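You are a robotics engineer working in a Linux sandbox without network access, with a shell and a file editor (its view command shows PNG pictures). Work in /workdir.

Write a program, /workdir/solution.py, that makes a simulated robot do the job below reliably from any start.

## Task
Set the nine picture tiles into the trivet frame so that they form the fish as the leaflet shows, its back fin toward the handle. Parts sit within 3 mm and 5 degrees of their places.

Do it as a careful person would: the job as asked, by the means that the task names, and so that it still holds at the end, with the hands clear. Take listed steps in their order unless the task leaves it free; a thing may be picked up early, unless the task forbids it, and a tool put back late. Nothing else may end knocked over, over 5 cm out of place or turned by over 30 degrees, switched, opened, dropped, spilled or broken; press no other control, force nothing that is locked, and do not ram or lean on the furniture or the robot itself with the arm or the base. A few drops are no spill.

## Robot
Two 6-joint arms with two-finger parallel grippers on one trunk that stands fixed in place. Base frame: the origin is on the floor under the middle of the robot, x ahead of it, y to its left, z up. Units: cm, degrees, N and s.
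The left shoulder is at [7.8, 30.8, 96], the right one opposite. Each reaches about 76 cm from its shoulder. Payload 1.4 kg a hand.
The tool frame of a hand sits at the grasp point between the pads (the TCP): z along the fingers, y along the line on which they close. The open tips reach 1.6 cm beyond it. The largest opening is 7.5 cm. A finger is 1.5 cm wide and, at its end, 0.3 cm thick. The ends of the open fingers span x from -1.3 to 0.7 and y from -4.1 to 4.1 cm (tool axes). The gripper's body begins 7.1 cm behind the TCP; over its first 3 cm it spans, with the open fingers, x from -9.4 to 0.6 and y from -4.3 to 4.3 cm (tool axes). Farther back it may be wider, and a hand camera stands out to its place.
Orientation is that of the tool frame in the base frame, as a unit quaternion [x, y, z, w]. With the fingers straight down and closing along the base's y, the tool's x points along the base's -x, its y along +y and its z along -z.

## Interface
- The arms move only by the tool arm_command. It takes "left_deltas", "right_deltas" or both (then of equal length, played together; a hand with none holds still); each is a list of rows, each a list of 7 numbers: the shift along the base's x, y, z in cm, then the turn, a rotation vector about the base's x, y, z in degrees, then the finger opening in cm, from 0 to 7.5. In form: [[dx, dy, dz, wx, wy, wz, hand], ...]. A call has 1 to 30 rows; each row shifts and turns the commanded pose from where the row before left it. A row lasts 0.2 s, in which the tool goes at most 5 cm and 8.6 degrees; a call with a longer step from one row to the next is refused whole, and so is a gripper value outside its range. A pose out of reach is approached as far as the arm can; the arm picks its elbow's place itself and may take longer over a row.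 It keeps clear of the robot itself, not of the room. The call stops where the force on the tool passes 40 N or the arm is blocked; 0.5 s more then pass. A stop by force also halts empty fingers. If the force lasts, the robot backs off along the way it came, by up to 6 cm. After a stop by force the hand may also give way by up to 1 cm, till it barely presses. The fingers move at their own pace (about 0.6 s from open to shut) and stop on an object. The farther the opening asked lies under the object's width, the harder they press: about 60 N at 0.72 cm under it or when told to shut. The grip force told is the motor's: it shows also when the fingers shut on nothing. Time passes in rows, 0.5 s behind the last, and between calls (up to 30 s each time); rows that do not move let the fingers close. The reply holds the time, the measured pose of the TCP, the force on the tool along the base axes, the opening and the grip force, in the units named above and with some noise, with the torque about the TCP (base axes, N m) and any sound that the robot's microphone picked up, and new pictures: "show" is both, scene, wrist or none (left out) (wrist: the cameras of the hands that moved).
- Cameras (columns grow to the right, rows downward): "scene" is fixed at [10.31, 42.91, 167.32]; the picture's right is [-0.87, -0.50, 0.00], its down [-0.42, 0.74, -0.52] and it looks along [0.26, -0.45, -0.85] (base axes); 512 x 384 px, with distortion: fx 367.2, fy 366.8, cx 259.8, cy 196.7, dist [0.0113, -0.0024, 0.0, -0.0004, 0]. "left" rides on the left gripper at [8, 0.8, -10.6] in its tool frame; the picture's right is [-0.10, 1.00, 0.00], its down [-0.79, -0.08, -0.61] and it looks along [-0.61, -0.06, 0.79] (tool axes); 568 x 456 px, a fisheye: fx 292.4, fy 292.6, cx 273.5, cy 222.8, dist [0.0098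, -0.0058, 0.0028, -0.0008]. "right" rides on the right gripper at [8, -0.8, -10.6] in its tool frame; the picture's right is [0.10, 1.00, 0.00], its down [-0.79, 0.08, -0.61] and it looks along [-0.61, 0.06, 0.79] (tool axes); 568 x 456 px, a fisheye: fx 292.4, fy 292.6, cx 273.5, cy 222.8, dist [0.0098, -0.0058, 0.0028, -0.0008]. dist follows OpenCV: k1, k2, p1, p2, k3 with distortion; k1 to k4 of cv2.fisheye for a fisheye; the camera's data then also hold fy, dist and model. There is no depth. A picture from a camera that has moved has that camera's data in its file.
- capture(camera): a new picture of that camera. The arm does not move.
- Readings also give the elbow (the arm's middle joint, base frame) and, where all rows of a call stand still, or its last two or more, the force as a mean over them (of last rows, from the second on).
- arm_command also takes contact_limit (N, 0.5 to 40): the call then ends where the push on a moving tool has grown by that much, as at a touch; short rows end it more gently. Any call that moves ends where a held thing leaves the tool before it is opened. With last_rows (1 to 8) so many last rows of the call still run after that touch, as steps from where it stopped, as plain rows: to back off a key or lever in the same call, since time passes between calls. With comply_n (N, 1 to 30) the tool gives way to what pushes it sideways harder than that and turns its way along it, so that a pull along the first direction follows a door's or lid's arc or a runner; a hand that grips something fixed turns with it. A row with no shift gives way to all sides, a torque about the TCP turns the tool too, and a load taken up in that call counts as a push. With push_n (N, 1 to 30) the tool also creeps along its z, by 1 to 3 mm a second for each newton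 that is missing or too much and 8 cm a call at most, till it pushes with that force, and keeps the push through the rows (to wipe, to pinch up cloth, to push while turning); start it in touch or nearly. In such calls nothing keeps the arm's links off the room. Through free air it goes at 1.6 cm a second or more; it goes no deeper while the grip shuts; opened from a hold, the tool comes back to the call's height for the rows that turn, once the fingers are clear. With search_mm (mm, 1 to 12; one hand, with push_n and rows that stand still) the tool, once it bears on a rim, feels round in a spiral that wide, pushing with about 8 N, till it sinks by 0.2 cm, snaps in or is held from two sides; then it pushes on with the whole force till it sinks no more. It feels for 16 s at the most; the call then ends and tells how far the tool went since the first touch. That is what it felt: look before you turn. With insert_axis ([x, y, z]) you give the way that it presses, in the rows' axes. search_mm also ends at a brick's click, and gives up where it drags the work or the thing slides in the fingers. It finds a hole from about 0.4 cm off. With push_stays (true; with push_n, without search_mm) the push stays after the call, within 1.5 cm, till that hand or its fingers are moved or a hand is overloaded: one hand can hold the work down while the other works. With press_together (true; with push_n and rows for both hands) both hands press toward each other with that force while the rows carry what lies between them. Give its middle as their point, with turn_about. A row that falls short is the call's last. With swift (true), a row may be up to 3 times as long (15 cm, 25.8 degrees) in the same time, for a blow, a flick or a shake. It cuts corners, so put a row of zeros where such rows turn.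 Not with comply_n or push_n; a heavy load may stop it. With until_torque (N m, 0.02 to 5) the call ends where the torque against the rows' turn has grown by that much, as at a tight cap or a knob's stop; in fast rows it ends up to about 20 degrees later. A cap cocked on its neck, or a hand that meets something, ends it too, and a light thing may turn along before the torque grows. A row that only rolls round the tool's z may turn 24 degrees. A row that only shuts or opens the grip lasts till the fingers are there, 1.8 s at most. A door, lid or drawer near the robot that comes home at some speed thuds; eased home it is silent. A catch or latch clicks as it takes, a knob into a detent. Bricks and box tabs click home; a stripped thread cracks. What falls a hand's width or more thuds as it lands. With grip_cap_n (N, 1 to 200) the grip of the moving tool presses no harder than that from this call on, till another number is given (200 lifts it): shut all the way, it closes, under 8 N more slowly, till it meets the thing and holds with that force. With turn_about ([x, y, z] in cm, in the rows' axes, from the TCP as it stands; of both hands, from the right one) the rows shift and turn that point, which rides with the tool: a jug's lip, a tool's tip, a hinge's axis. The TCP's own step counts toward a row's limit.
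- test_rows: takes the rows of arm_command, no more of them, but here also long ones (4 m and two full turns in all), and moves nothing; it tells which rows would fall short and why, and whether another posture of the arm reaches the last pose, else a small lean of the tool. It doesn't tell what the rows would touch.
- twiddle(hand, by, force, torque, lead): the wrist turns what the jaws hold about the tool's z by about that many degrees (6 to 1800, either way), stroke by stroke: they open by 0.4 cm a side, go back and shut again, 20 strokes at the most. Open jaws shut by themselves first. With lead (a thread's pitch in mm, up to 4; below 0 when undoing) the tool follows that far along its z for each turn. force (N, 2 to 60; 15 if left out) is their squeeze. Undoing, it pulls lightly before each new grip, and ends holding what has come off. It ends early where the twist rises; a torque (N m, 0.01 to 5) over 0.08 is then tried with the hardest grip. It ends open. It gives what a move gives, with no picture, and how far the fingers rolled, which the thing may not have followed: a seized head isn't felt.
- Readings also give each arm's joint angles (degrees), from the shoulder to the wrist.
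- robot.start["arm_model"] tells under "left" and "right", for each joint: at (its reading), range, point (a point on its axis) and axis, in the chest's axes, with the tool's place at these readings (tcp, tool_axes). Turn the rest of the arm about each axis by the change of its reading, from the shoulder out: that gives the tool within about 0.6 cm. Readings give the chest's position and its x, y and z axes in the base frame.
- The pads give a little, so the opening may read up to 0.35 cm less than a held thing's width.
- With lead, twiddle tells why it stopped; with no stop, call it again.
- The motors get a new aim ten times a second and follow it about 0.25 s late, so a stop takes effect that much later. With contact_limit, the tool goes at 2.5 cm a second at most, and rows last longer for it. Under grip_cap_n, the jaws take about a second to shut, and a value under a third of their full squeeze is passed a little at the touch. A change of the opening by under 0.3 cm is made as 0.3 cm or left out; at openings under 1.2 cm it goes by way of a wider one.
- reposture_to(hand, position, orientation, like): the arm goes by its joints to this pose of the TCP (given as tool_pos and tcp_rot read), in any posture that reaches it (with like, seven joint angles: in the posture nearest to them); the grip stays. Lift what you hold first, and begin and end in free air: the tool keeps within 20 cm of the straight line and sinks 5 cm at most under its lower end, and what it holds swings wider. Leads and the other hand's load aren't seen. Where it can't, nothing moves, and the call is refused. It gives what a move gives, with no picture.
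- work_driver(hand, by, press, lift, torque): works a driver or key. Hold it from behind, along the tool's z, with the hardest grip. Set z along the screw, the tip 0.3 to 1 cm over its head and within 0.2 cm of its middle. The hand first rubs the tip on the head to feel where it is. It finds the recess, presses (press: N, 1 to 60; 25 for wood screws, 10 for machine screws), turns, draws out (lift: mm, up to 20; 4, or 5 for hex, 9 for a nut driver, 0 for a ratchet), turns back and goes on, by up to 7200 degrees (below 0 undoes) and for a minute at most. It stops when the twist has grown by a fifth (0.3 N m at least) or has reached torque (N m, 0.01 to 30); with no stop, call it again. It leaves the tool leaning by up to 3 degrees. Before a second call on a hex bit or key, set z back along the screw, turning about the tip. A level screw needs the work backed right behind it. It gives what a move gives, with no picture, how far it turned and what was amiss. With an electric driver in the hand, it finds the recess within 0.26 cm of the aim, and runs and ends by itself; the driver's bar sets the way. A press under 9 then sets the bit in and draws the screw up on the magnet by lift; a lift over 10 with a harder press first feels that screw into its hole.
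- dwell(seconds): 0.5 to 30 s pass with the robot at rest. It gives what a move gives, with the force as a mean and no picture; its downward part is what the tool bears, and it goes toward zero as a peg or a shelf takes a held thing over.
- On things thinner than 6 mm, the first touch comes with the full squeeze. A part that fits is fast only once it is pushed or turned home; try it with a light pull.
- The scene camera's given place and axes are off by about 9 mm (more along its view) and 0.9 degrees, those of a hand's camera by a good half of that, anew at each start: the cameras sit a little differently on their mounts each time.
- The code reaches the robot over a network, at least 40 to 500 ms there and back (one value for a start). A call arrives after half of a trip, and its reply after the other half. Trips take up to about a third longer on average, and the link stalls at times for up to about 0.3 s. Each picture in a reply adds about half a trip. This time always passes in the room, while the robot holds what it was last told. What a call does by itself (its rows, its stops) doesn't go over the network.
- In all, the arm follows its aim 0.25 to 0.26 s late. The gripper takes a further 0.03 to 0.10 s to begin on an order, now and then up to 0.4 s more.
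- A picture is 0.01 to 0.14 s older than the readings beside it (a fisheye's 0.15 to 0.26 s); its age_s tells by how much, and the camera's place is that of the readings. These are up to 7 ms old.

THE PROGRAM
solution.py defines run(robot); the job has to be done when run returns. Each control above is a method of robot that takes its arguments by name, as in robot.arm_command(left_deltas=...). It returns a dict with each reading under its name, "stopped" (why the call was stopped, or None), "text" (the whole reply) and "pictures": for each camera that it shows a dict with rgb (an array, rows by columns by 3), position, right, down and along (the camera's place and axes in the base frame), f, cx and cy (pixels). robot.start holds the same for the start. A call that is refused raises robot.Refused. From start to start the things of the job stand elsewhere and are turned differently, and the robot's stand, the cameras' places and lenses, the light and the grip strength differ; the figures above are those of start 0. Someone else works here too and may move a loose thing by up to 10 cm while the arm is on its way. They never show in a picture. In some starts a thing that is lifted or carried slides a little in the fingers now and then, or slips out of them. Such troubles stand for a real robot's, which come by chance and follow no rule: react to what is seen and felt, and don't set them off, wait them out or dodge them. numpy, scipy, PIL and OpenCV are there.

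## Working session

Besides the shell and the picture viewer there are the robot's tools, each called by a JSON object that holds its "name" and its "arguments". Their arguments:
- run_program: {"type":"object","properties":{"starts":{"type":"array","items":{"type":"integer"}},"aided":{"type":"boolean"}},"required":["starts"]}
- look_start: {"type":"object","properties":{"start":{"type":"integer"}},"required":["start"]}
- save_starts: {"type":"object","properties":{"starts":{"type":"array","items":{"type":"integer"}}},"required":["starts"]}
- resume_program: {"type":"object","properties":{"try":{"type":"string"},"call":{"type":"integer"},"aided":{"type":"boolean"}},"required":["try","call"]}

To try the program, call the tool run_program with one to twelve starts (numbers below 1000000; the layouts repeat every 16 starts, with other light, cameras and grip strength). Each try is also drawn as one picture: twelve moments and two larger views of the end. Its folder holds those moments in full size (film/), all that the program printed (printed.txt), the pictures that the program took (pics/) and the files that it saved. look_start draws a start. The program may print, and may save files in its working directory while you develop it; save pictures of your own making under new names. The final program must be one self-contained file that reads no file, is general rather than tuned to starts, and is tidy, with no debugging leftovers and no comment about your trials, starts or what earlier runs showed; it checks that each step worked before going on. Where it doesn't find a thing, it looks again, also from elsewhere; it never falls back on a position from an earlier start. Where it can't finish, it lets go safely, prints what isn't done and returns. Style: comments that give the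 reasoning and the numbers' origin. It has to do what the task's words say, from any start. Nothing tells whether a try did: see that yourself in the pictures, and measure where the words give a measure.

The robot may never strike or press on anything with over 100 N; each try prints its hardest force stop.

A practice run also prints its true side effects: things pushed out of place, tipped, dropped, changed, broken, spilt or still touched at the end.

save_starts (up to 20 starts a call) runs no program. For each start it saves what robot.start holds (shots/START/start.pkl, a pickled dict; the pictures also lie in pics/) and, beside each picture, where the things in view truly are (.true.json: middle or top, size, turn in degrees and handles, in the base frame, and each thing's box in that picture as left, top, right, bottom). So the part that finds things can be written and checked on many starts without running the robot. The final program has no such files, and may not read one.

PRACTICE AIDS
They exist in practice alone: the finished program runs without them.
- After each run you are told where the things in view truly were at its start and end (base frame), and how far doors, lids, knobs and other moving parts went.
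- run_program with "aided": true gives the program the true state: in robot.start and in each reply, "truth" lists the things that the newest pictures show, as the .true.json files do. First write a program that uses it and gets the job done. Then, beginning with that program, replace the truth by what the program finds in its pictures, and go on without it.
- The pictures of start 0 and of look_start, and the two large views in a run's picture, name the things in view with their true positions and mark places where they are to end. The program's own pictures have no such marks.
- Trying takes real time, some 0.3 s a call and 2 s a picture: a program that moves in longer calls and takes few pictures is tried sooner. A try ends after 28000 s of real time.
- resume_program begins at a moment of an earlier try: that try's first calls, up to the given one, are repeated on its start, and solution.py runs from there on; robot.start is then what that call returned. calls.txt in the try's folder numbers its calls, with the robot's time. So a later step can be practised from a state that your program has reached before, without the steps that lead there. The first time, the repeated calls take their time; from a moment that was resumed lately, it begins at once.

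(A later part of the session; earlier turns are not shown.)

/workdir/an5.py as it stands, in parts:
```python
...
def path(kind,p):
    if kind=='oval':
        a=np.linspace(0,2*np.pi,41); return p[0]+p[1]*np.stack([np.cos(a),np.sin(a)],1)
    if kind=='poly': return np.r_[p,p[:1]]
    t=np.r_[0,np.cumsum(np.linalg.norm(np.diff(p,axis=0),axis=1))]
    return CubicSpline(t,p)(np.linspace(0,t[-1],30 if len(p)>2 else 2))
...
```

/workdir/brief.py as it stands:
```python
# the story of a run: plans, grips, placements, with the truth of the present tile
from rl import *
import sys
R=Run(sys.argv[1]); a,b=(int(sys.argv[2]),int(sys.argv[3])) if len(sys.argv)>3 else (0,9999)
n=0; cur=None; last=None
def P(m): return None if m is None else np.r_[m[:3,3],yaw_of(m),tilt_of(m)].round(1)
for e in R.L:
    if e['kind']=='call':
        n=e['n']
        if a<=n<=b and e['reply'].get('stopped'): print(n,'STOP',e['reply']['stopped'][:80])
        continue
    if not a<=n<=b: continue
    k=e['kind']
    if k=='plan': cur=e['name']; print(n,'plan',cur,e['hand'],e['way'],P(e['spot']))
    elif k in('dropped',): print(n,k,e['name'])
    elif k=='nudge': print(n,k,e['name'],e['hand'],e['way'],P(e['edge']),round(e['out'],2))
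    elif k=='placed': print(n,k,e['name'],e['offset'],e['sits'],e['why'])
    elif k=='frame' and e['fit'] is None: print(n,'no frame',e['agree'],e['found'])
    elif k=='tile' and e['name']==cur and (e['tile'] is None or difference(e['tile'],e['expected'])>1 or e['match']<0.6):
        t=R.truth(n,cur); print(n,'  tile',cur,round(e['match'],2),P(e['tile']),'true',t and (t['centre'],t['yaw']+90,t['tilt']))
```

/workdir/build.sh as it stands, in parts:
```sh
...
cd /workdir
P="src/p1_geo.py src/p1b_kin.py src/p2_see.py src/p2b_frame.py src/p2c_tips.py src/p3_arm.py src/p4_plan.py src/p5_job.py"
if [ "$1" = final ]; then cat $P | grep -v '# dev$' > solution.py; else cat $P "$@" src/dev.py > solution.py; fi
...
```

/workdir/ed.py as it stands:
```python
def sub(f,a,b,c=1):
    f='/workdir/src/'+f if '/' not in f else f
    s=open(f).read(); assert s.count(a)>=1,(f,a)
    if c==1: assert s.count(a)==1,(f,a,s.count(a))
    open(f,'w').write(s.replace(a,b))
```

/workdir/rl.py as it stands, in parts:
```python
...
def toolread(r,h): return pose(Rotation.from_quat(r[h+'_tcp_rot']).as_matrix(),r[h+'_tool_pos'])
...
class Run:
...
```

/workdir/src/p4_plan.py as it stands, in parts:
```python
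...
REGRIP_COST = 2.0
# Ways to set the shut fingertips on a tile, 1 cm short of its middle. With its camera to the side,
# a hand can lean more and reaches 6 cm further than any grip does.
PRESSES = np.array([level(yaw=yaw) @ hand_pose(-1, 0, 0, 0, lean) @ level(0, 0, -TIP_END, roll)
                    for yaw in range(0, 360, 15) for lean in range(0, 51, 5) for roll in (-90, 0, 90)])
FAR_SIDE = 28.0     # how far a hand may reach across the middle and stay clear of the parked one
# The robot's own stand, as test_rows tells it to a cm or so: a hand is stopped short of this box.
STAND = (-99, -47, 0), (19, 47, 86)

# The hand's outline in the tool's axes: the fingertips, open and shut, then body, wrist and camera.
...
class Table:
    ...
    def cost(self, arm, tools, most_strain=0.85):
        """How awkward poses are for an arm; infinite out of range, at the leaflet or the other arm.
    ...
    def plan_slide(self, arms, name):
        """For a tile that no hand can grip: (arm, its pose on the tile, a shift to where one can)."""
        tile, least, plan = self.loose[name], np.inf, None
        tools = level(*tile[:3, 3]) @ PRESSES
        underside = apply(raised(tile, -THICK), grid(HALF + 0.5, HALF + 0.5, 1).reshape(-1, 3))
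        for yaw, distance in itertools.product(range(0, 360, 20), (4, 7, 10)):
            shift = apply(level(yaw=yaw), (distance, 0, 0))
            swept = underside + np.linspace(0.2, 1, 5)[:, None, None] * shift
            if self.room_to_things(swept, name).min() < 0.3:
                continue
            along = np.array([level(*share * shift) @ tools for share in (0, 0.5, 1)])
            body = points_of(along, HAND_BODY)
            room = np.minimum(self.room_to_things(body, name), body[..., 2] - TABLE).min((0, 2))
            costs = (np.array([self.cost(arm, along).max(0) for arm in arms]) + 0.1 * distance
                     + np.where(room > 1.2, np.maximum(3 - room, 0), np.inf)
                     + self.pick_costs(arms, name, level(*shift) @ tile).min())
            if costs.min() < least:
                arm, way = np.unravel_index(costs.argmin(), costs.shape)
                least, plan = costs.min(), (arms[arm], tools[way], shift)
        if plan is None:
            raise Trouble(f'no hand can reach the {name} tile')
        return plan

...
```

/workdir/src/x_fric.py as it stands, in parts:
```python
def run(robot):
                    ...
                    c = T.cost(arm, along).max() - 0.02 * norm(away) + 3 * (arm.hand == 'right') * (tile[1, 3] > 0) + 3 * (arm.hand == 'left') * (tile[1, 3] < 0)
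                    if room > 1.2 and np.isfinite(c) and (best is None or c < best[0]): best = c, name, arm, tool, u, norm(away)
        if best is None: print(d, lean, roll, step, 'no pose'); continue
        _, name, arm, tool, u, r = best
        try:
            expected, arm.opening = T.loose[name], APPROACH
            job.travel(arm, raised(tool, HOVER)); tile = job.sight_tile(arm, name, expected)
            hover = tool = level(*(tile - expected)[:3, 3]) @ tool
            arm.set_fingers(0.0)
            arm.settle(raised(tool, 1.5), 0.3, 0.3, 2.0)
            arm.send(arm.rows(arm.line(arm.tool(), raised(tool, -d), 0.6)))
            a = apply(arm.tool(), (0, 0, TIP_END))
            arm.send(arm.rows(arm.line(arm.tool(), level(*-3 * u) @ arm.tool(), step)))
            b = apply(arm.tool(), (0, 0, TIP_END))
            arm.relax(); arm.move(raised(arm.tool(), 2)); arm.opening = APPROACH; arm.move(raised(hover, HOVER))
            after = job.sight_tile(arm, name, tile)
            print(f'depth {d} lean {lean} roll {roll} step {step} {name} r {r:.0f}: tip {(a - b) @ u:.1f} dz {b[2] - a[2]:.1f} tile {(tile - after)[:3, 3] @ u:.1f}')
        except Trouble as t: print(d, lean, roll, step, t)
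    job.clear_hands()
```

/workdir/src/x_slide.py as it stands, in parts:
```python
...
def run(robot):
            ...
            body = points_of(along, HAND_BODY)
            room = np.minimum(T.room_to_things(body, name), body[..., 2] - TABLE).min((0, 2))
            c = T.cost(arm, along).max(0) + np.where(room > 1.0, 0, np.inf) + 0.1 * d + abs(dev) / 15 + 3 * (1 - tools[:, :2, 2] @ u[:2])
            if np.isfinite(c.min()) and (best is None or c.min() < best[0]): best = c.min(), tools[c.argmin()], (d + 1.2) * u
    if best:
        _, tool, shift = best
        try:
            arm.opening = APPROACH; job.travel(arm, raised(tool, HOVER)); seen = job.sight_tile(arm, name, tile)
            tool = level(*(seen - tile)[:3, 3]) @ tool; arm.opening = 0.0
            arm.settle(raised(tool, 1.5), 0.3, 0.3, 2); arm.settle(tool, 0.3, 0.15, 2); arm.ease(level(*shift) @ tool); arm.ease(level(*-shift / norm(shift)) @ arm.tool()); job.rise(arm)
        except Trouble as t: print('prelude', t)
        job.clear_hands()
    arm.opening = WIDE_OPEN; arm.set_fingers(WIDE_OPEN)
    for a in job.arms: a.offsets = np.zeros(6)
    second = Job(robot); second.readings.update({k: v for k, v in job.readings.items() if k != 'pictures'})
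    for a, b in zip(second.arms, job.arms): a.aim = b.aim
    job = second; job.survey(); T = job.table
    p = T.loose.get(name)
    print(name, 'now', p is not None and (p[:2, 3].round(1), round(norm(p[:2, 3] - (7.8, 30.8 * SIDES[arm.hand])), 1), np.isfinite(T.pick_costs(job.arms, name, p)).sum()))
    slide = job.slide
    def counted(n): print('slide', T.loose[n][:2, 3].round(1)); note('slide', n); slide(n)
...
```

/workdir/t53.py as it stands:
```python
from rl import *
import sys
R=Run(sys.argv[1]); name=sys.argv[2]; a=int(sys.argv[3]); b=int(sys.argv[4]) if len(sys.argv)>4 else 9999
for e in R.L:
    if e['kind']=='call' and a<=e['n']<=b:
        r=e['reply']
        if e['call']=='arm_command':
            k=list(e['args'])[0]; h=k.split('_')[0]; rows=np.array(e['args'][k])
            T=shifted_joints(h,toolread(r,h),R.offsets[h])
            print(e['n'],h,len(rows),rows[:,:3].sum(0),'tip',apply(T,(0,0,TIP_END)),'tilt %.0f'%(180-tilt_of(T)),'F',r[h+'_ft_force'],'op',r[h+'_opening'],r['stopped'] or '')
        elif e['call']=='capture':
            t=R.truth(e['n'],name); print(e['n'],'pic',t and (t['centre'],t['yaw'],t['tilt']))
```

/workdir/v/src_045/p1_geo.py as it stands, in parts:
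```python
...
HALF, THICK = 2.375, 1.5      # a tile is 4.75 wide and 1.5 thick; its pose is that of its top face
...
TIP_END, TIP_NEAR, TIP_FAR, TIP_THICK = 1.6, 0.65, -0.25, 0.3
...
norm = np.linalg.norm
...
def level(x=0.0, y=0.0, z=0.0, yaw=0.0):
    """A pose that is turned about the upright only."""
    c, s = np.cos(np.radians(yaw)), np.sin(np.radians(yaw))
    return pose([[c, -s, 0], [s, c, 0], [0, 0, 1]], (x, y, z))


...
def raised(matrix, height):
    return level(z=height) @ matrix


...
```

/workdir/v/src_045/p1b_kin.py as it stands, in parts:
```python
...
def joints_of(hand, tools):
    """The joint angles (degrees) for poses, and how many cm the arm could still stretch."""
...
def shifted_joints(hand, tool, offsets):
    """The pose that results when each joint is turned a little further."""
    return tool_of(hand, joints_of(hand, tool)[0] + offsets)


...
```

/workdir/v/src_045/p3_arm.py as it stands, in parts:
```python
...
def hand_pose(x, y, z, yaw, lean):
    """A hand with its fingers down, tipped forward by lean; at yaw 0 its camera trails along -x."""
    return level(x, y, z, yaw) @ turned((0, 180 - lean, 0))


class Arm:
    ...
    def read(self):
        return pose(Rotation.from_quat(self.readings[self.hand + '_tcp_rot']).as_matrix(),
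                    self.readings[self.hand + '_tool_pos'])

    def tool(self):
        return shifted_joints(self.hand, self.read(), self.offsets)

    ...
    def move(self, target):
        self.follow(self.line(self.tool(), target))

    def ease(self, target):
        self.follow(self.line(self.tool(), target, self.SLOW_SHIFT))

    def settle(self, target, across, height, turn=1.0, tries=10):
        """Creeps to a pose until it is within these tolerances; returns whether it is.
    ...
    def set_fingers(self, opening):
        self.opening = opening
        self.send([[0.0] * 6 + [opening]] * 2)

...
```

{"name": "run_program", "arguments": {"starts": [13,8], "aided": true}}

```text
start 13: the program ran to its end; ended at 304 s after 240 calls; force stops 0; side effects: none; picture: runs/048_start13/film.png
truly, at the start (base frame, cm): teal picture tile middle [49.3, -17.0, 75.7], turned 103.0 degrees; yellow picture tile middle [65.1, 16.2, 75.7], turned 98.0 degrees; blue picture tile middle [49.1, 12.6, 75.7], turned -131.0 degrees; pink picture tile middle [36.7, -14.8, 75.7], turned -80.0 degrees; orange picture tile middle [40.2, 14.2, 75.7], turned -109.0 degrees; green picture tile middle [59.4, -17.3, 75.7], turned -63.0 degrees; purple picture tile middle [55.2, -26.6, 75.7], turned 48.0 degrees; red picture tile middle [40.1, 26.2, 75.7], turned -127.0 degrees; grey picture tile middle [47.4, -36.2, 75.7], turned -81.0 degrees; mould yoke middle [46.5, 52.0, 77.3], turned 0.0 degrees; mould yoke middle [53.0, 52.0, 77.3], turned 0.0 degrees; clamp bar middle [39.0, 70.0, 75.8], turned -90.0 degrees; trivet frame middle [52.8, -3.0, 75.8], turned -90.0 degrees; plaster mould half middle [62.1, 52.0, 80.2], turned 90.0 degrees
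truly, at the end (base frame, cm): teal picture tile middle [49.3, -17.0, 75.7], turned 103.0 degrees; yellow picture tile middle [50.1, 20.8, 75.7], turned 86.0 degrees; blue picture tile middle [49.1, 12.6, 75.7], turned -131.0 degrees; pink picture tile middle [36.7, -14.8, 75.7], turned -80.0 degrees; orange picture tile middle [40.2, 14.2, 75.7], turned -109.0 degrees; green picture tile middle [58.1, -23.8, 75.7], turned -63.0 degrees; purple picture tile middle [51.1, -26.4, 75.7], turned 48.0 degrees; red picture tile middle [40.1, 26.2, 75.7], turned -127.0 degrees; grey picture tile middle [47.4, -36.2, 75.7], turned -81.0 degrees
truly, parts that move: spares box back clip turns from 0 (shut) to 120 (open) degrees: 0 at the start, 0 to 0 on the way, 0 at the end
depth 0.2 lean 50 roll 90 step 0.6 yellow r 61: tip 2.4 dz -0.0 tile 0.6
depth 0.4 lean 50 roll 90 step 1.6 yellow r 62: tip 2.4 dz -0.0 tile 1.5
depth 0.8 lean 50 roll 90 step 1.6 yellow r 60: tip 2.5 dz 0.0 tile 2.1
depth 0.2 lean 45 roll 90 step 0.6 yellow r 58: tip 2.4 dz -0.0 tile 0.5
depth 0.4 lean 45 roll 90 step 1.6 yellow r 58: tip 2.4 dz -0.0 tile 1.1
depth 0.8 lean 45 roll 90 step 1.6 yellow r 56: tip 2.5 dz -0.0 tile 1.2
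depth 0.2 lean 40 roll 90 step 0.6 green r 56: tip 2.3 dz 0.1 tile 2.2
depth 0.4 lean 40 roll 90 step 1.6 yellow r 55: tip 2.4 dz 0.0 tile 2.1
depth 0.8 lean 40 roll 90 step 1.6 yellow r 53: tip 2.4 dz 0.0 tile 1.5
depth 0.2 lean 35 roll 90 step 0.6 yellow r 52: tip 2.5 dz -0.0 tile 2.2
depth 0.4 lean 35 roll 90 step 1.6 purple r 50: tip 2.4 dz 0.0 tile 2.1
depth 0.8 lean 35 roll 90 step 1.6 yellow r 49: tip 2.3 dz -0.0 tile 1.5
depth 0.2 lean 28 roll 90 step 0.6 purple r 48: tip 2.3 dz -0.0 tile 1.9
depth 0.4 lean 28 roll 90 step 1.6 green r 55: tip 2.2 dz 0.0 tile 2.1
depth 0.8 lean 28 roll 90 step 1.6 yellow r 48: tip 2.1 dz 0.0 tile 1.3

start 8: the program ran to its end; ended at 288 s after 233 calls; force stops 0; side effects: none; picture: runs/048_start8/film.png
truly, at the start (base frame, cm): teal picture tile middle [46.8, -35.6, 75.7], turned 63.0 degrees; yellow picture tile middle [60.5, 22.0, 75.7], turned -161.0 degrees; blue picture tile middle [42.7, 11.3, 75.7], turned -107.0 degrees; pink picture tile middle [50.6, -20.5, 75.7], turned 159.0 degrees; orange picture tile middle [41.5, -24.0, 75.7], turned -179.0 degrees; green picture tile middle [63.6, -30.2, 75.7], turned 66.0 degrees; purple picture tile middle [36.7, -11.2, 75.7], turned 112.0 degrees; red picture tile middle [48.2, 22.4, 75.7], turned -61.0 degrees; grey picture tile middle [55.5, -30.1, 75.7], turned -101.0 degrees; trivet frame middle [52.8, -3.0, 75.8], turned -90.0 degrees
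truly, at the end (base frame, cm): teal picture tile middle [46.8, -35.6, 75.7], turned 63.0 degrees; yellow picture tile middle [54.1, 23.2, 75.7], turned -162.0 degrees; blue picture tile middle [42.7, 11.3, 75.7], turned -107.0 degrees; pink picture tile middle [48.9, -20.7, 75.7], turned 159.0 degrees; orange picture tile middle [41.5, -24.0, 75.7], turned -179.0 degrees; green picture tile middle [57.3, -29.9, 75.7], turned 65.0 degrees; purple picture tile middle [36.7, -11.2, 75.7], turned 112.0 degrees; red picture tile middle [46.8, 22.7, 75.7], turned -61.0 degrees; grey picture tile middle [50.4, -30.1, 75.7], turned -114.0 degrees; mould yoke middle [46.5, 52.0, 77.3], turned 0.0 degrees
truly, parts that move: spares box back clip turns from 0 (shut) to 120 (open) degrees: 0 at the start, 0 to 0 on the way, 0 at the end
depth 0.2 lean 50 roll 90 step 0.6 grey r 52: tip 2.6 dz 0.0 tile 0.6
depth 0.4 lean 50 roll 90 step 1.6 grey r 51: tip 2.5 dz 0.0 tile 1.4
depth 0.8 lean 50 roll 90 step 1.6 grey r 50: tip 2.5 dz 0.0 tile 1.2
depth 0.2 lean 45 roll 90 step 0.6 grey r 48: tip 2.5 dz -0.0 tile 0.3
depth 0.4 lean 45 roll 90 step 1.6 grey r 48: tip 2.7 dz -0.0 tile 0.9
depth 0.8 lean 45 roll 90 step 1.6 grey r 47: tip 2.5 dz 0.0 tile 0.7
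depth 0.2 lean 40 roll 90 step 0.6 green r 60: tip 2.5 dz -0.1 tile 2.3
depth 0.4 lean 40 roll 90 step 1.6 green r 57: tip 2.3 dz 0.1 tile 2.0
depth 0.8 lean 40 roll 90 step 1.6 yellow r 55: tip 2.3 dz 0.0 tile 1.5
depth 0.2 lean 35 roll 90 step 0.6 green r 55: tip 2.4 dz -0.0 tile 2.0
depth 0.4 lean 35 roll 90 step 1.6 yellow r 54: tip 2.5 dz -0.0 tile 2.1
depth 0.8 lean 35 roll 90 step 1.6 yellow r 52: tip 2.2 dz 0.1 tile 1.5
depth 0.2 lean 28 roll 90 step 0.6 pink r 48: tip 2.1 dz 0.0 tile 1.7
depth 0.4 lean 28 roll 90 step 1.6 red r 43: tip 2.0 dz 0.1 tile 1.4
depth 0.8 lean 28 roll 90 step 1.6 yellow r 51: tip 1.8 dz 0.1 tile 1.5
```

```bash
cd /workdir && export OMP_NUM_THREADS=1 OPENBLAS_NUM_THREADS=1; python3 - <<'EOF'
from ed import sub
s=open('src/p4_plan.py').read()
a=s.index('# Ways to set the shut'); b=s.index('FAR_SIDE = ')
s=s[:a]+'''# Ways to set the shut fingertips on a tile, 1 cm short of its middle. With its camera to the side,
# a hand reaches 6 cm further than any grip does. Leaning by over 40 degrees, the fingers drag a
# tile only part of the way.
PRESS_WAYS = list(itertools.product(range(0, 360, 15), (0, 20, 30, 40, 45, 50), (-90, 0, 90)))
PRESSES = np.array([level(yaw=yaw) @ hand_pose(-1, 0, 0, 0, lean) @ level(0, 0, -TIP_END, roll)
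                    for yaw, lean, roll in PRESS_WAYS])
PRESS_COSTS = np.array([0.3 * max(lean - 40, 0) for _, lean, _ in PRESS_WAYS])
'''+s[b:]
open('src/p4_plan.py','w').write(s)
sub('p4_plan.py', """            costs = (np.array([self.cost(arm, along).max(0) for arm in arms]) + 0.1 * distance
                     + np.where(room > 1.2, np.maximum(3 - room, 0), np.inf)
""", """            # The hand sinks by a tile's thickness if the fingertips run off it.
            costs = (np.array([self.cost(arm, along).max(0) for arm in arms]) + PRESS_COSTS
                     + np.where(room > THICK + 0.2, np.maximum(3 - room, 0), np.inf) + 0.1 * distance
""")
sub('p5_job.py', """        arm.opening = 0.0
        arm.settle(raised(tool, 1.5), 0.3, 0.3, 2.0)
        arm.ease(raised(tool, -0.7))    # the soft arm makes a push of a few N of that
        arm.ease(level(*shift) @ arm.tool())
""", """        arm.set_fingers(0.0)
        arm.settle(raised(tool, 1.5), 0.3, 0.3, 2.0)
        # The tile follows best under a light touch, which the soft arm makes of 3 mm, and a brisk pull.
        arm.ease(raised(tool, -0.3))
        arm.move(level(*shift) @ arm.tool())
""")
EOF
./build.sh src/x_slide.py; python3 t54.py 0 100
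```

```text
1764 solution.py
65 {'grip': 6, 'slide': 3}
66 {'slide': 5}
67 {'slide': 6}
68 {'slide': 6}
69 {'slide': 11, 'no hand can re': 2}
70 {'slide': 11, 'no hand can re': 1}
71 {'slide': 6, 'no hand can re': 5}
72 {'no hand can re': 6}
73 {'no hand can re': 17}
74 {'no hand can re': 11}
1.3205456733703613
```

{"name": "run_program", "arguments": {"starts": [0,2,3,8,9,6], "aided": true}}

```text
start 0: the program ran to its end; ended at 190 s after 135 calls; force stops 0; side effects: none; picture: runs/049_start0/film.png
truly, at the start (base frame, cm): teal picture tile middle [56.1, -22.5, 75.7], turned -172.0 degrees; yellow picture tile middle [54.9, 6.4, 75.7], turned -72.0 degrees; blue picture tile middle [68.8, 10.1, 75.7], turned -88.0 degrees; pink picture tile middle [41.9, -28.4, 75.7], turned 59.0 degrees; orange picture tile middle [53.8, 17.8, 75.7], turned 157.0 degrees; green picture tile middle [54.8, -41.8, 75.7], turned -77.0 degrees; purple picture tile middle [32.4, -20.7, 75.7], turned 77.0 degrees; red picture tile middle [51.0, 30.2, 75.7], turned -61.0 degrees; grey picture tile middle [45.3, -37.8, 75.7], turned 55.0 degrees; mould yoke middle [41.5, 47.0, 77.3], turned 0.0 degrees; mould yoke middle [48.0, 47.0, 77.3], turned 0.0 degrees; clamp bar middle [34.0, 65.0, 75.8], turned -90.0 degrees; plaster mould half middle [57.1, 47.0, 80.2], turned 90.0 degrees
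truly, at the end (base frame, cm): teal picture tile middle [56.1, -22.5, 75.7], turned -172.0 degrees; yellow picture tile middle [54.9, 6.4, 75.7], turned -72.0 degrees; blue picture tile middle [51.2, -13.2, 76.7], turned -91.0 degrees; pink picture tile middle [41.9, -28.4, 75.7], turned 59.0 degrees; orange picture tile middle [53.8, 17.8, 75.7], turned 157.0 degrees; green picture tile middle [54.8, -41.8, 75.7], turned -77.0 degrees; purple picture tile middle [32.4, -20.7, 75.7], turned 77.0 degrees; red picture tile middle [51.0, 30.2, 75.7], turned -61.0 degrees; grey picture tile middle [45.3, -37.8, 75.7], turned 55.0 degrees; mould yoke middle [41.5, 47.0, 77.3], turned 0.0 degrees; mould yoke middle [48.0, 47.0, 77.3], turned 0.0 degrees; plaster mould half middle [57.1, 47.0, 80.2], turned 90.0 degrees
truly, parts that move: spares box back clip turns from 0 (shut) to 120 (open) degrees: 0 at the start, 0 to 0 on the way, 0 at the end
blue now (array([72.3,  9.6]), np.float64(67.9), np.int64(0))
slide [72.3  9.6]
seated ['blue']

start 2: the program ran to its end; ended at 187 s after 120 calls; force stops 0; side effects: none; picture: runs/049_start2/film.png
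truly, at the start (base frame, cm): teal picture tile middle [36.4, -32.8, 75.7], turned -48.0 degrees; yellow picture tile middle [65.5, 15.7, 75.7], turned -31.0 degrees; blue picture tile middle [51.2, 10.5, 75.7], turned -151.0 degrees; pink picture tile middle [44.9, -23.4, 75.7], turned 65.0 degrees; orange picture tile middle [40.5, 15.9, 75.7], turned 45.0 degrees; green picture tile middle [56.6, -23.0, 75.7], turned 79.0 degrees; purple picture tile middle [32.1, -7.3, 75.7], turned 159.0 degrees; red picture tile middle [56.2, 31.1, 75.7], turned 50.0 degrees; grey picture tile middle [53.6, -37.9, 75.7], turned -87.0 degrees; mould yoke middle [41.5, 47.0, 77.3], turned 0.0 degrees; mould yoke middle [48.0, 47.0, 77.3], turned 0.0 degrees; clamp bar middle [34.0, 65.0, 75.8], turned -90.0 degrees; plaster mould half middle [57.1, 47.0, 80.2], turned 90.0 degrees
truly, at the end (base frame, cm): teal picture tile middle [36.4, -32.8, 75.7], turned -48.0 degrees; yellow picture tile middle [51.2, -8.0, 76.7], turned -90.0 degrees; blue picture tile middle [51.2, 10.5, 75.7], turned -151.0 degrees; pink picture tile middle [44.9, -23.4, 75.7], turned 65.0 degrees; orange picture tile middle [40.5, 15.9, 75.7], turned 45.0 degrees; green picture tile middle [56.6, -23.0, 75.7], turned 79.0 degrees; purple picture tile middle [32.1, -7.3, 75.7], turned 159.0 degrees; red picture tile middle [56.2, 31.1, 75.7], turned 50.0 degrees; grey picture tile middle [53.6, -37.9, 75.7], turned -87.0 degrees; mould yoke middle [41.5, 47.0, 77.3], turned 0.0 degrees; clamp bar middle [34.0, 65.0, 75.8], turned -90.0 degrees; mould yoke middle [48.0, 47.0, 77.3], turned 0.0 degrees; plaster mould half middle [57.1, 47.0, 80.2], turned 90.0 degrees
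truly, parts that move: spares box back clip turns from 0 (shut) to 120 (open) degrees: 0 at the start, 0 to 0 on the way, 0 at the end
yellow now (array([73.8, 15.2]), np.float64(67.9), np.int64(0))
slide [73.8 15.2]
seated ['yellow']

start 3: the program ran to its end; ended at 442 s after 305 calls; force stops 8, the hardest at 40 N; side effects: none; picture: runs/049_start3/film.png
truly, at the start (base frame, cm): teal picture tile middle [49.1, -27.2, 75.7], turned -137.0 degrees; yellow picture tile middle [66.0, 21.4, 75.7], turned 89.0 degrees; blue picture tile middle [41.2, 12.3, 75.7], turned -163.0 degrees; pink picture tile middle [48.7, -37.7, 75.7], turned 93.0 degrees; orange picture tile middle [44.0, 34.7, 75.7], turned -46.0 degrees; green picture tile middle [57.7, -31.4, 75.7], turned -16.0 degrees; purple picture tile middle [35.2, -22.1, 75.7], turned 138.0 degrees; red picture tile middle [35.7, 27.0, 75.7], turned -98.0 degrees; grey picture tile middle [31.5, -8.3, 75.7], turned 87.0 degrees; trivet frame middle [47.8, -3.0, 75.8], turned -90.0 degrees; leaflet middle [73.5, -12.6, 88.3], turned -92.0 degrees
truly, at the end (base frame, cm): teal picture tile middle [49.1, -27.2, 75.7], turned -137.0 degrees; yellow picture tile middle [74.1, 22.0, 75.7], turned 98.0 degrees; blue picture tile middle [41.2, 12.3, 75.7], turned -163.0 degrees; pink picture tile middle [48.7, -37.7, 75.7], turned 93.0 degrees; orange picture tile middle [44.0, 34.7, 75.7], turned -46.0 degrees; green picture tile middle [57.7, -31.4, 75.7], turned -16.0 degrees; purple picture tile middle [35.2, -22.1, 75.7], turned 138.0 degrees; red picture tile middle [35.7, 27.0, 75.7], turned -98.0 degrees; grey picture tile middle [31.5, -8.3, 75.7], turned 87.0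 degrees; mould yoke middle [41.5, 52.0, 77.3], turned 0.0 degrees; mould yoke middle [48.0, 52.0, 77.3], turned 0.0 degrees; plaster mould half middle [57.1, 52.0, 80.2], turned 90.0 degrees
truly, parts that move: spares box back clip turns from 0 (shut) to 120 (open) degrees: 0 at the start, 0 to 0 on the way, 0 at the end; spares box front clip turns from 0 (shut) to 120 (open) degrees: 0 at the start, 0 to 0 on the way, 0 at the end
yellow now (array([75.6, 23. ]), np.float64(68.3), np.int64(0))
slide [75.6 23. ]
slide [74.4 23.7]
Setting the yellow tile: the left hand was stopped: stopped in row 2 (left hand): the force on the tool passed its limit at 40 N (the readings are from after the stop); the commanded pose is now the measured one.
Setting the yellow tile: the left hand was stopped: stopped in row 4 (left hand): the force on the tool passed its limit at 40 N (the readings are from after the stop); the commanded pose is now the measured one.
Setting the yellow tile: the left hand was stopped: something is in its way.
Setting the yellow tile: the left hand was stopped: stopped in row 4 (left hand): the arm was blocked; the commanded pose is now the measured one.
Setting the yellow tile: the left hand was stopped: stopped in row 4 (left hand): the force on the tool passed its limit at 40 N (the readings are from after the stop); the commanded pose is now the measured one.
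Setting the yellow tile: the left hand was stopped: stopped in row 1 (left hand): the force on the tool passed its limit at 40 N (the readings are from after the stop); the commanded pose is now the measured one.
Setting the yellow tile: the left hand was stopped: something is in its way.
Setting the yellow tile: the left hand was stopped: stopped in row 1 (left hand): the force on the tool passed its limit at 40 N (the readings are from after the stop); the commanded pose is now the measured one.
Setting the yellow tile: the left hand was stopped: something is in its way.
Setting the yellow tile: the left hand was stopped: stopped in row 2 (left hand): the force on the tool passed its limit at 40 N (the readings are from after the stop); the commanded pose is now the measured one.
Setting the yellow tile: the left hand was stopped: stopped in row 2 (left hand): the force on the tool passed its limit at 40 N (the readings are from after the stop); the commanded pose is now the measured one.
Setting the yellow tile: the yellow tile is not where it was.
Setting the yellow tile: the yellow tile is not where it was.
gave up it is not seated after 30 steps
seated []

start 8: the program ran to its end; ended at 162 s after 116 calls; force stops 0; side effects: none; picture: runs/049_start8/film.png
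truly, at the start (base frame, cm): teal picture tile middle [46.8, -35.6, 75.7], turned 63.0 degrees; yellow picture tile middle [60.5, 22.0, 75.7], turned -161.0 degrees; blue picture tile middle [42.7, 11.3, 75.7], turned -107.0 degrees; pink picture tile middle [50.6, -20.5, 75.7], turned 159.0 degrees; orange picture tile middle [41.5, -24.0, 75.7], turned -179.0 degrees; green picture tile middle [63.6, -30.2, 75.7], turned 66.0 degrees; purple picture tile middle [36.7, -11.2, 75.7], turned 112.0 degrees; red picture tile middle [48.2, 22.4, 75.7], turned -61.0 degrees; grey picture tile middle [55.5, -30.1, 75.7], turned -101.0 degrees; trivet frame middle [52.8, -3.0, 75.8], turned -90.0 degrees
truly, at the end (base frame, cm): teal picture tile middle [46.8, -35.6, 75.7], turned 63.0 degrees; yellow picture tile middle [60.5, 22.0, 75.7], turned -161.0 degrees; blue picture tile middle [42.7, 11.3, 75.7], turned -107.0 degrees; pink picture tile middle [50.6, -20.5, 75.7], turned 159.0 degrees; orange picture tile middle [41.5, -24.0, 75.7], turned -179.0 degrees; green picture tile middle [51.1, -8.2, 76.7], turned -90.0 degrees; purple picture tile middle [36.7, -11.2, 75.7], turned 112.0 degrees; red picture tile middle [48.2, 22.4, 75.7], turned -61.0 degrees; grey picture tile middle [55.5, -30.1, 75.7], turned -101.0 degrees; mould yoke middle [46.5, 52.0, 77.3], turned 0.0 degrees; mould yoke middle [53.0, 52.0, 77.3], turned 0.0 degrees; plaster mould half middle [62.1, 52.0, 80.2], turned 90.0 degrees
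green now (array([ 70.9, -29.4]), np.float64(63.1), np.int64(4))
seated ['green']

start 9: the program ran to its end; ended at 182 s after 122 calls; force stops 0; side effects: none; picture: runs/049_start9/film.png
truly, at the start (base frame, cm): teal picture tile middle [41.4, -10.0, 75.7], turned -137.0 degrees; yellow picture tile middle [58.2, 22.3, 75.7], turned -7.0 degrees; blue picture tile middle [42.0, 23.0, 75.7], turned -111.0 degrees; pink picture tile middle [53.7, -12.5, 75.7], turned 115.0 degrees; orange picture tile middle [58.7, 32.3, 75.7], turned -42.0 degrees; green picture tile middle [62.6, -21.8, 75.7], turned 166.0 degrees; purple picture tile middle [39.2, -18.4, 75.7], turned 17.0 degrees; red picture tile middle [33.5, 27.1, 75.7], turned -10.0 degrees; grey picture tile middle [52.6, -26.1, 75.7], turned 54.0 degrees; mould yoke middle [41.5, 62.0, 77.3], turned 0.0 degrees; mould yoke middle [48.0, 62.0, 77.3], turned 0.0 degrees; trivet frame middle [47.8, 7.0, 75.8], turned -90.0 degrees; plaster mould half middle [57.1, 62.0, 80.2], turned 90.0 degrees; clamp bar middle [34.0, 80.0, 75.8], turned -90.0 degrees
truly, at the end (base frame, cm): teal picture tile middle [41.4, -10.0, 75.7], turned -137.0 degrees; yellow picture tile middle [58.2, 22.3, 75.7], turned -7.0 degrees; blue picture tile middle [42.0, 23.0, 75.7], turned -111.0 degrees; pink picture tile middle [53.7, -12.5, 75.7], turned 115.0 degrees; orange picture tile middle [58.7, 32.3, 75.7], turned -42.0 degrees; green picture tile middle [46.0, 1.8, 76.7], turned -90.0 degrees; purple picture tile middle [39.2, -18.4, 75.7], turned 17.0 degrees; red picture tile middle [33.5, 27.1, 75.7], turned -10.0 degrees; grey picture tile middle [52.6, -26.1, 75.7], turned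 54.0 degrees; mould yoke middle [41.5, 62.0, 77.3], turned 0.0 degrees; mould yoke middle [48.0, 62.0, 77.3], turned 0.0 degrees; plaster mould half middle [57.1, 62.0, 80.2], turned 90.0 degrees; clamp bar middle [34.0, 80.0, 75.8], turned -90.0 degrees
truly, parts that move: spares box back clip turns from 0 (shut) to 120 (open) degrees: 0 at the start, 0 to 0 on the way, 0 at the end
green now (array([ 76. , -23.2]), np.float64(68.6), np.int64(0))
slide [ 76.  -23.2]
seated ['green']

start 6: the program ran to its end; ended at 222 s after 125 calls; force stops 0; side effects: none; picture: runs/049_start6/film.png
truly, at the start (base frame, cm): teal picture tile middle [39.9, -24.2, 75.7], turned -74.0 degrees; yellow picture tile middle [59.4, 24.7, 75.7], turned 61.0 degrees; blue picture tile middle [50.3, 25.7, 75.7], turned -171.0 degrees; pink picture tile middle [40.0, -14.6, 75.7], turned 58.0 degrees; orange picture tile middle [44.0, 17.9, 75.7], turned 29.0 degrees; green picture tile middle [61.1, -21.7, 75.7], turned 33.0 degrees; purple picture tile middle [32.2, -14.1, 75.7], turned -13.0 degrees; red picture tile middle [43.2, 32.3, 75.7], turned 81.0 degrees; grey picture tile middle [38.3, -33.6, 75.7], turned -101.0 degrees; trivet frame middle [47.8, 2.0, 75.8], turned -90.0 degrees
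truly, at the end (base frame, cm): teal picture tile middle [39.9, -24.2, 75.7], turned -74.0 degrees; yellow picture tile middle [59.4, 24.7, 75.7], turned 61.0 degrees; blue picture tile middle [50.3, 25.7, 75.7], turned -171.0 degrees; pink picture tile middle [40.0, -14.6, 75.7], turned 58.0 degrees; orange picture tile middle [44.0, 17.9, 75.7], turned 29.0 degrees; green picture tile middle [46.0, -3.2, 76.7], turned -90.0 degrees; purple picture tile middle [32.2, -14.1, 75.7], turned -13.0 degrees; red picture tile middle [43.2, 32.3, 75.7], turned 81.0 degrees; grey picture tile middle [38.3, -33.6, 75.7], turned -101.0 degrees; plaster mould half middle [57.1, 57.0, 80.2], turned 90.0 degrees
truly, parts that move: spares box back clip turns from 0 (shut) to 120 (open) degrees: 0 at the start, 0 to 0 on the way, 0 at the end
green now (array([ 71.5, -25.9]), np.float64(63.9), np.int64(3))
seated ['green']
```

View /workdir/runs/049_start3/film.png

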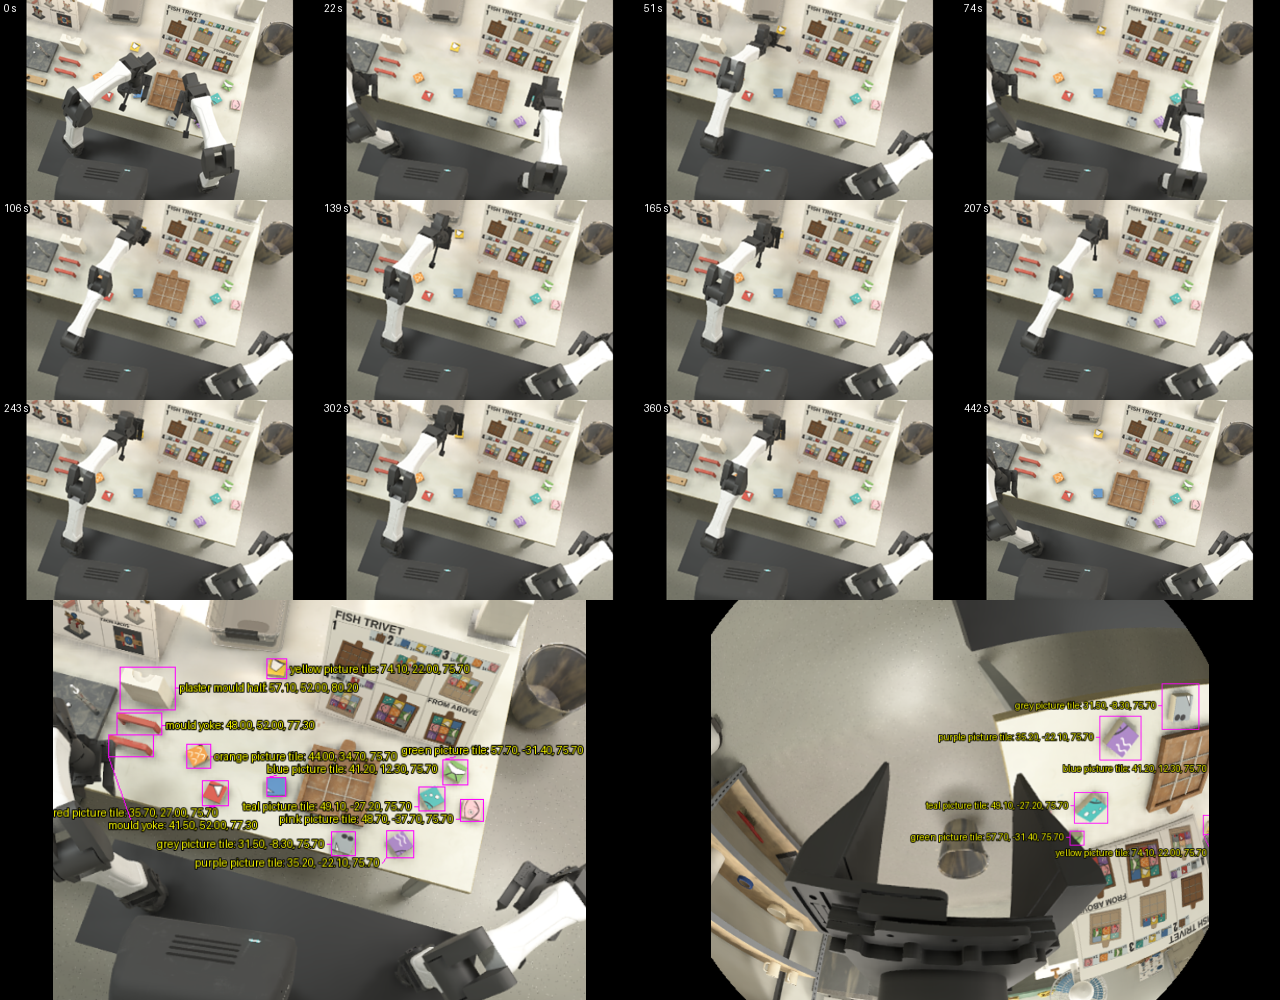

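```bash
cd /workdir && export OMP_NUM_THREADS=1 OPENBLAS_NUM_THREADS=1; python3 t53.py runs/049_start3 yellow 52 125 | cut -c1-150; python3 brief.py runs/049_start3 52 130 | cut -c1-150
```

```text
52 pic ([76.6, 21.1, 75.7], 92.0, 0)
53 right 4 [-0.83 12.03 -1.31] tip [ 38.39 -13.42  95.87] tilt 32 F [-0.1, -1.6, -0.3] op 7.52 
55 pic ([76.6, 21.1, 75.7], 92.0, 0)
56 right 11 [-17.24 -32.93   0.12] tip [ 20.88 -45.95  95.63] tilt 1 F [-1.6, 2.0, -1.9] op 7.52 
57 left 22 [ 54.01 -26.47 -13.03] tip [74.88 23.35 81.76] tilt 41 F [-10.6, 1.9, -0.4] op 6.28 
61 pic ([76.6, 21.1, 75.7], 92.0, 0)
62 left 2 [0. 0. 0.] tip [74.71 23.45 81.14] tilt 40 F [7.4, -1.7, -1.3] op 0.0 
63 left 4 [ 0.29  0.51 -2.25] tip [74.92 23.99 78.89] tilt 40 F [-6.1, 0.8, 1.4] op 0.0 
64 left 4 [ 0.07  0.02 -2.09] tip [75.08 24.03 77.14] tilt 40 F [-5.5, 1.1, 0.9] op 0.0 
65 left 3 [-9.98  0.41 -0.04] tip [64.98 24.14 75.83] tilt 39 F [5.8, 0.5, -1.3] op 0.0 
66 left 2 [-0.02  0.    6.73] tip [66.01 24.07 84.17] tilt 41 F [5.7, -1.3, 0.3] op 0.0 
67 left 18 [-5.86  0.22  6.41] tip [58.34 24.18 89.81] tilt 30 F [2.3, -1.2, 0.8] op 0.0 
69 pic ([76.2, 21.2, 75.7], 94.0, 0)
70 left 21 [14.4  -0.6  -8.23] tip [73.47 23.95 81.62] tilt 40 F [-9.4, 2.2, 0.4] op 6.32 
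73 pic ([76.2, 21.2, 75.7], 94.0, 0)
74 left 2 [0. 0. 0.] tip [73.52 24.15 81.57] tilt 40 F [-1.6, 0.5, 1.0] op 0.0 
75 left 5 [ 0.72 -0.18 -2.82] tip [74.22 23.98 78.9 ] tilt 40 F [-2.6, 0.4, 0.8] op 0.0 
76 left 1 [ 0.06  0.01 -0.31] tip [74.36 23.91 78.78] tilt 40 F [0.0, 0.0, 0.5] op 0.0 
77 left 1 [-0.03  0.06 -0.23] tip [74.42 24.09 78.56] tilt 40 F [6.2, -1.0, -1.0] op 0.0 
78 left 4 [-0.09 -0.06 -1.91] tip [74.48 24.   77.09] tilt 40 F [-3.7, 1.2, 1.2] op 0.0 
79 left 3 [-9.98  0.41 -0.04] tip [63.94 24.13 75.47] tilt 38 F [5.0, -0.2, -1.5] op 0.0 
80 left 3 [-0.02  0.    7.06] tip [64.64 24.   83.54] tilt 40 F [3.3, -1.0, -1.7] op 0.0 
81 left 18 [-5.89  0.23  7.05] tip [57.44 24.07 90.39] tilt 29 F [2.7, -0.9, 0.0] op 0.0 
83 pic ([74.2, 21.5, 75.7], 103.0, 0)
84 left 5 [13.29 -1.34 -9.38] tip [71.67 23.89 81.56] tilt 46 F [1.2, 1.0, -1.0] op 6.28 
87 pic ([74.2, 21.5, 75.7], 103.0, 0)
88 left 5 [ 0.6  -0.42 -2.34] tip [72.31 23.54 79.16] tilt 46 F [-7.3, 0.2, 0.0] op 6.28 
89 left 1 [-0.2  -0.   -0.55] tip [72.02 23.62 78.62] tilt 45 F [-4.4, 0.3, 0.4] op 6.28 
91 pic ([74.2, 21.5, 75.7], 103.0, 0)
92 left 1 [ 0.4  -0.16 -0.25] tip [72.84 23.43 79.38] tilt 46 F [4.0, -0.6, 0.5] op 6.28 
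93 left 2 [-0.12 -0.   -0.81] tip [72.62 23.4  78.16] tilt 45 F [-13.3, 3.9, 3.5] op 6.28 
96 pic ([74.2, 21.6, 75.7], 103.0, 0)
97 left 5 [ 1.82 -0.16  2.15] tip [71.63 23.84 76.21] tilt 43 F [-5.1, 0.7, -0.2] op 6.28 stopped in row 2 (left hand): the force on the tool passed i
98 left 2 [-0.02  0.    4.58] tip [70.97 23.83 81.09] tilt 42 F [-9.1, 2.2, -0.5] op 6.28 
99 left 4 [-9.68  0.5   8.14] tip [61.75 23.44 88.28] tilt 44 F [5.9, -1.8, 0.7] op 6.28 
103 pic ([74.2, 21.6, 75.7], 103.0, 0)
104 left 4 [ 8.9  -0.27 -7.4 ] tip [70.72 24.06 81.32] tilt 46 F [-9.9, 2.3, 0.5] op 6.28 
107 pic ([74.2, 21.6, 75.7], 103.0, 0)
108 left 5 [ 1.2  -0.48 -2.26] tip [72.24 23.66 79.63] tilt 46 F [-6.5, 1.2, -0.4] op 6.28 
109 left 2 [-0.27 -0.02 -0.95] tip [72.03 23.59 79.  ] tilt 45 F [1.5, 0.3, 0.4] op 6.28 
110 left 1 [-0.13  0.02 -0.43] tip [71.41 23.77 77.67] tilt 44 F [-10.0, 1.3, -0.2] op 6.28 
111 left 1 [ 0.26 -0.12  0.51] tip [72.01 23.42 78.77] tilt 45 F [-5.4, 2.1, 0.8] op 6.28 
113 pic ([74.2, 21.6, 75.7], 103.0, 0)
114 left 1 [ 0.26  0.01 -0.36] tip [72.18 23.42 78.19] tilt 45 F [-8.1, 2.2, 1.0] op 6.28 
116 pic ([74.2, 21.6, 75.7], 103.0, 0)
117 left 1 [ 0.38 -0.01  0.15] tip [72.49 23.47 78.41] tilt 45 F [-6.5, 2.3, 0.4] op 6.28 
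120 pic ([74.2, 21.6, 75.7], 103.0, 0)
121 left 4 [ 0.4  -0.03 -1.82] tip [72.51 23.44 76.76] tilt 45 F [-5.6, 1.4, 1.4] op 6.28 stopped in row 4 (left hand): the force on the tool passed i
122 left 2 [-0.01  0.    4.01] tip [70.99 23.75 79.01] tilt 42 F [-41.0, 9.4, -1.9] op 6.28 
123 left 1 [-1.38  0.36 -1.8 ] tip [71.41 23.73 79.63] tilt 45 F [9.0, -2.3, -0.5] op 6.28 
124 left 1 [-0.    0.    1.14] tip [70.93 23.86 80.59] tilt 44 F [7.3, -1.4, 0.6] op 6.28 
125 left 4 [-9.84  0.36  8.61] tip [62.1  23.06 90.59] tilt 46 F [3.8, -0.2, 1.3] op 6.28 stopped in row 4 (left hand): the arm was blocked; the comma
83 plan yellow left (180, 45, 1.2) [32.8 13.3 76.5 75.   0. ]
96   tile yellow 0.56 [  74.6   23.7   76.8 -165.8    1.1] true ([74.2, 21.6, 75.7], 193.0, 0)
97 STOP stopped in row 2 (left hand): the force on the tool passed its limit at 40 N (th
103   tile yellow 0.63 [  71.9   24.1   76.2 -165.1    1.4] true ([74.2, 21.6, 75.7], 193.0, 0)
103 plan yellow left (180, 45, 1.2) [ 32.8  13.3  76.5 105.    0. ]
107   tile yellow 0.64 [  72.9   23.9   76.9 -165.7    0. ] true ([74.2, 21.6, 75.7], 193.0, 0)
121 STOP stopped in row 4 (left hand): the force on the tool passed its limit at 40 N (th
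125 STOP stopped in row 4 (left hand): the arm was blocked; the commanded pose is now the
129   tile yellow 0.55 [  72.3   23.6   77.  -164.8    1.8] true ([74.2, 21.6, 75.7], 193.0, 0)
129 plan yellow left (180, 45, 1.2) [ 32.8  13.3  76.5 105.    0. ]
```

```bash
cd /workdir && export OMP_NUM_THREADS=1 OPENBLAS_NUM_THREADS=1; cat > t57.py <<'EOF'
from rl import *
import sys,os
R=Run('runs/049_start3'); print(R.offsets)
for e in R.L:
    if e['kind']=='call' and 84<=e['n']<=126 and e['call']=='arm_command':
        r=e['reply']; rd=toolread(r,'left'); j,sp=joints_of('left',rd); T=shifted_joints('left',rd,R.offsets['left'])
        print(e['n'],r['left_joint angles'],'model',j[1:3],'spare read %.2f true %.2f'%(sp,joints_of('left',T)[1]),r['left_ft_force'],(r['stopped'] or '')[:50])
# radial force against spare, over all dev runs
pts=[]
for d in sorted(glob.glob('runs/02[3-9]_*')+glob.glob('runs/03*')+glob.glob('runs/04[5-9]*')):
    if not os.path.exists(d+'/log.pkl'): continue
    for e in pickle.load(open(d+'/log.pkl','rb')):
        if e['kind']=='call' and e['call']=='arm_command':
            h=list(e['args'])[0].split('_')[0]; r=e['reply']
            pts.append((joints_of(h,toolread(r,h))[1],norm(r[h+'_ft_force'][:2]),'limit' in (r['stopped'] or '') or 'blocked' in (r['stopped'] or '')))
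pts=np.array(pts)
for a,b in zip((-1,0.2,0.4,0.6,0.8,1,1.3,1.6,2,3,5),(0.2,0.4,0.6,0.8,1,1.3,1.6,2,3,5,99)):
    m=(pts[:,0]>=a)&(pts[:,0]<b)
    if m.any(): print(a,b,m.sum(),np.percentile(pts[m,1],(50,95,100)),'stops',pts[m,2].sum())
EOF
python3 t57.py
```

```text
{'left': array([ 2.63,  0.15,  0.08,  4.87, -0.78, -0.4 ]), 'right': array([ 0.32, -0.68, -0.28,  1.38,  0.83, -1.8 ])}
84 [11.4, 67.2, 0.0, 44.3, 19.5, 107.5, 17.8] model [66.96 44.85] spare read 1.89 true 1.90 [1.2, 1.0, -1.0] 
88 [11.6, 72.9, 0.0, 38.2, 20.5, 107.5, 17.9] model [72.35 39.3 ] spare read 1.28 true 1.28 [-7.3, 0.2, 0.0] 
89 [11.6, 73.6, 0.0, 37.3, 21.7, 107.4, 18.0] model [73.27 37.99] spare read 1.15 true 1.16 [-4.4, 0.3, 0.4] 
92 [11.8, 75.2, 0.0, 33.2, 22.9, 108.2, 18.4] model [74.74 34.21] spare read 0.82 true 0.83 [4.0, -0.6, 0.5] 
93 [11.8, 77.9, 0.0, 29.8, 25.0, 108.1, 18.6] model [77.43 30.75] spare read 0.57 true 0.57 [-13.3, 3.9, 3.5] 
97 [11.6, 77.0, 0.0, 35.0, 22.6, 108.1, 18.6] model [76.52 36.01] spare read 0.97 true 0.98 [-5.1, 0.7, -0.2] stopped in row 2 (left hand): the force on the too
98 [11.7, 72.7, 0.0, 32.0, 31.1, 108.1, 18.6] model [72.39 32.6 ] spare read 0.70 true 0.70 [-9.1, 2.2, -0.5] 
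99 [10.7, 35.7, 0.0, 85.5, 9.7, 96.4, 6.3] model [35.53 85.84] spare read 9.88 true 9.90 [5.9, -1.8, 0.7] 
104 [11.4, 64.1, 0.0, 50.9, 16.2, 107.4, 17.2] model [63.81 51.43] spare read 2.76 true 2.78 [-9.9, 2.3, 0.5] 
108 [11.5, 70.9, 0.0, 41.5, 18.4, 107.3, 17.3] model [70.73 41.79] spare read 1.54 true 1.55 [-6.5, 1.2, -0.4] 
109 [11.5, 71.9, 0.0, 40.3, 19.6, 107.0, 17.2] model [71.75 40.58] spare read 1.41 true 1.42 [1.5, 0.3, 0.4] 
110 [11.4, 72.4, 0.0, 41.6, 19.4, 106.8, 17.2] model [71.95 42.43] spare read 1.61 true 1.62 [-10.0, 1.3, -0.2] 
111 [11.6, 72.5, 0.0, 39.5, 20.1, 106.8, 17.3] model [72.18 40.1 ] spare read 1.36 true 1.37 [-5.4, 2.1, 0.8] 
114 [11.7, 74.4, 0.0, 36.9, 21.2, 107.0, 17.3] model [74.12 37.36] spare read 1.09 true 1.10 [-8.1, 2.2, 1.0] 
117 [11.7, 75.7, 0.0, 33.8, 22.8, 107.8, 18.1] model [75.33 34.62] spare read 0.85 true 0.86 [-6.5, 2.3, 0.4] 
121 [11.8, 78.5, 0.0, 31.6, 22.9, 108.0, 18.3] model [78.25 32.11] spare read 0.66 true 0.67 [-5.6, 1.4, 1.4] stopped in row 4 (left hand): the force on the too
122 [11.7, 74.3, 0.0, 33.2, 28.5, 108.0, 18.2] model [73.83 34.3 ] spare read 0.83 true 0.83 [-41.0, 9.4, -1.9] 
123 [11.7, 69.3, 0.0, 43.9, 19.2, 108.0, 18.3] model [69.04 44.46] spare read 1.84 true 1.85 [9.0, -2.3, -0.5] 
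124 [11.6, 68.5, 0.0, 42.5, 22.6, 107.9, 18.3] model [68.23 43.12] spare read 1.68 true 1.69 [7.3, -1.4, 0.6] 
125 [11.0, 33.7, 0.0, 84.6, 10.4, 96.3, 6.7] model [33.59 84.78] spare read 9.60 true 9.62 [3.8, -0.2, 1.3] stopped in row 4 (left hand): the arm was blocked;
126 [11.4, 31.7, 0.0, 80.0, 33.5, 95.5, 8.1] model [31.57 80.23] spare read 8.44 true 8.46 [3.7, -1.0, 1.3] 
-1 0.2 7 [2.24 4.68 4.81] stops 0.0
0.2 0.4 3 [33.47 35.12 35.3 ] stops 1.0
0.4 0.6 5 [12.7  16.6  17.28] stops 0.0
0.6 0.8 19 [ 8.51 22.04 35.03] stops 4.0
0.8 1 26 [ 6.59 10.45 42.06] stops 4.0
1 1.3 36 [ 4.48  9.11 10.2 ] stops 0.0
1.3 1.6 46 [ 6.84  9.94 10.77] stops 0.0
1.6 2 137 [ 2.94  9.57 11.65] stops 0.0
2 3 666 [ 2.82  8.48 10.16] stops 0.0
3 5 3168 [2.17 7.5  9.65] stops 0.0
5 99 7166 [1.48 5.3  7.89] stops 1.0
```

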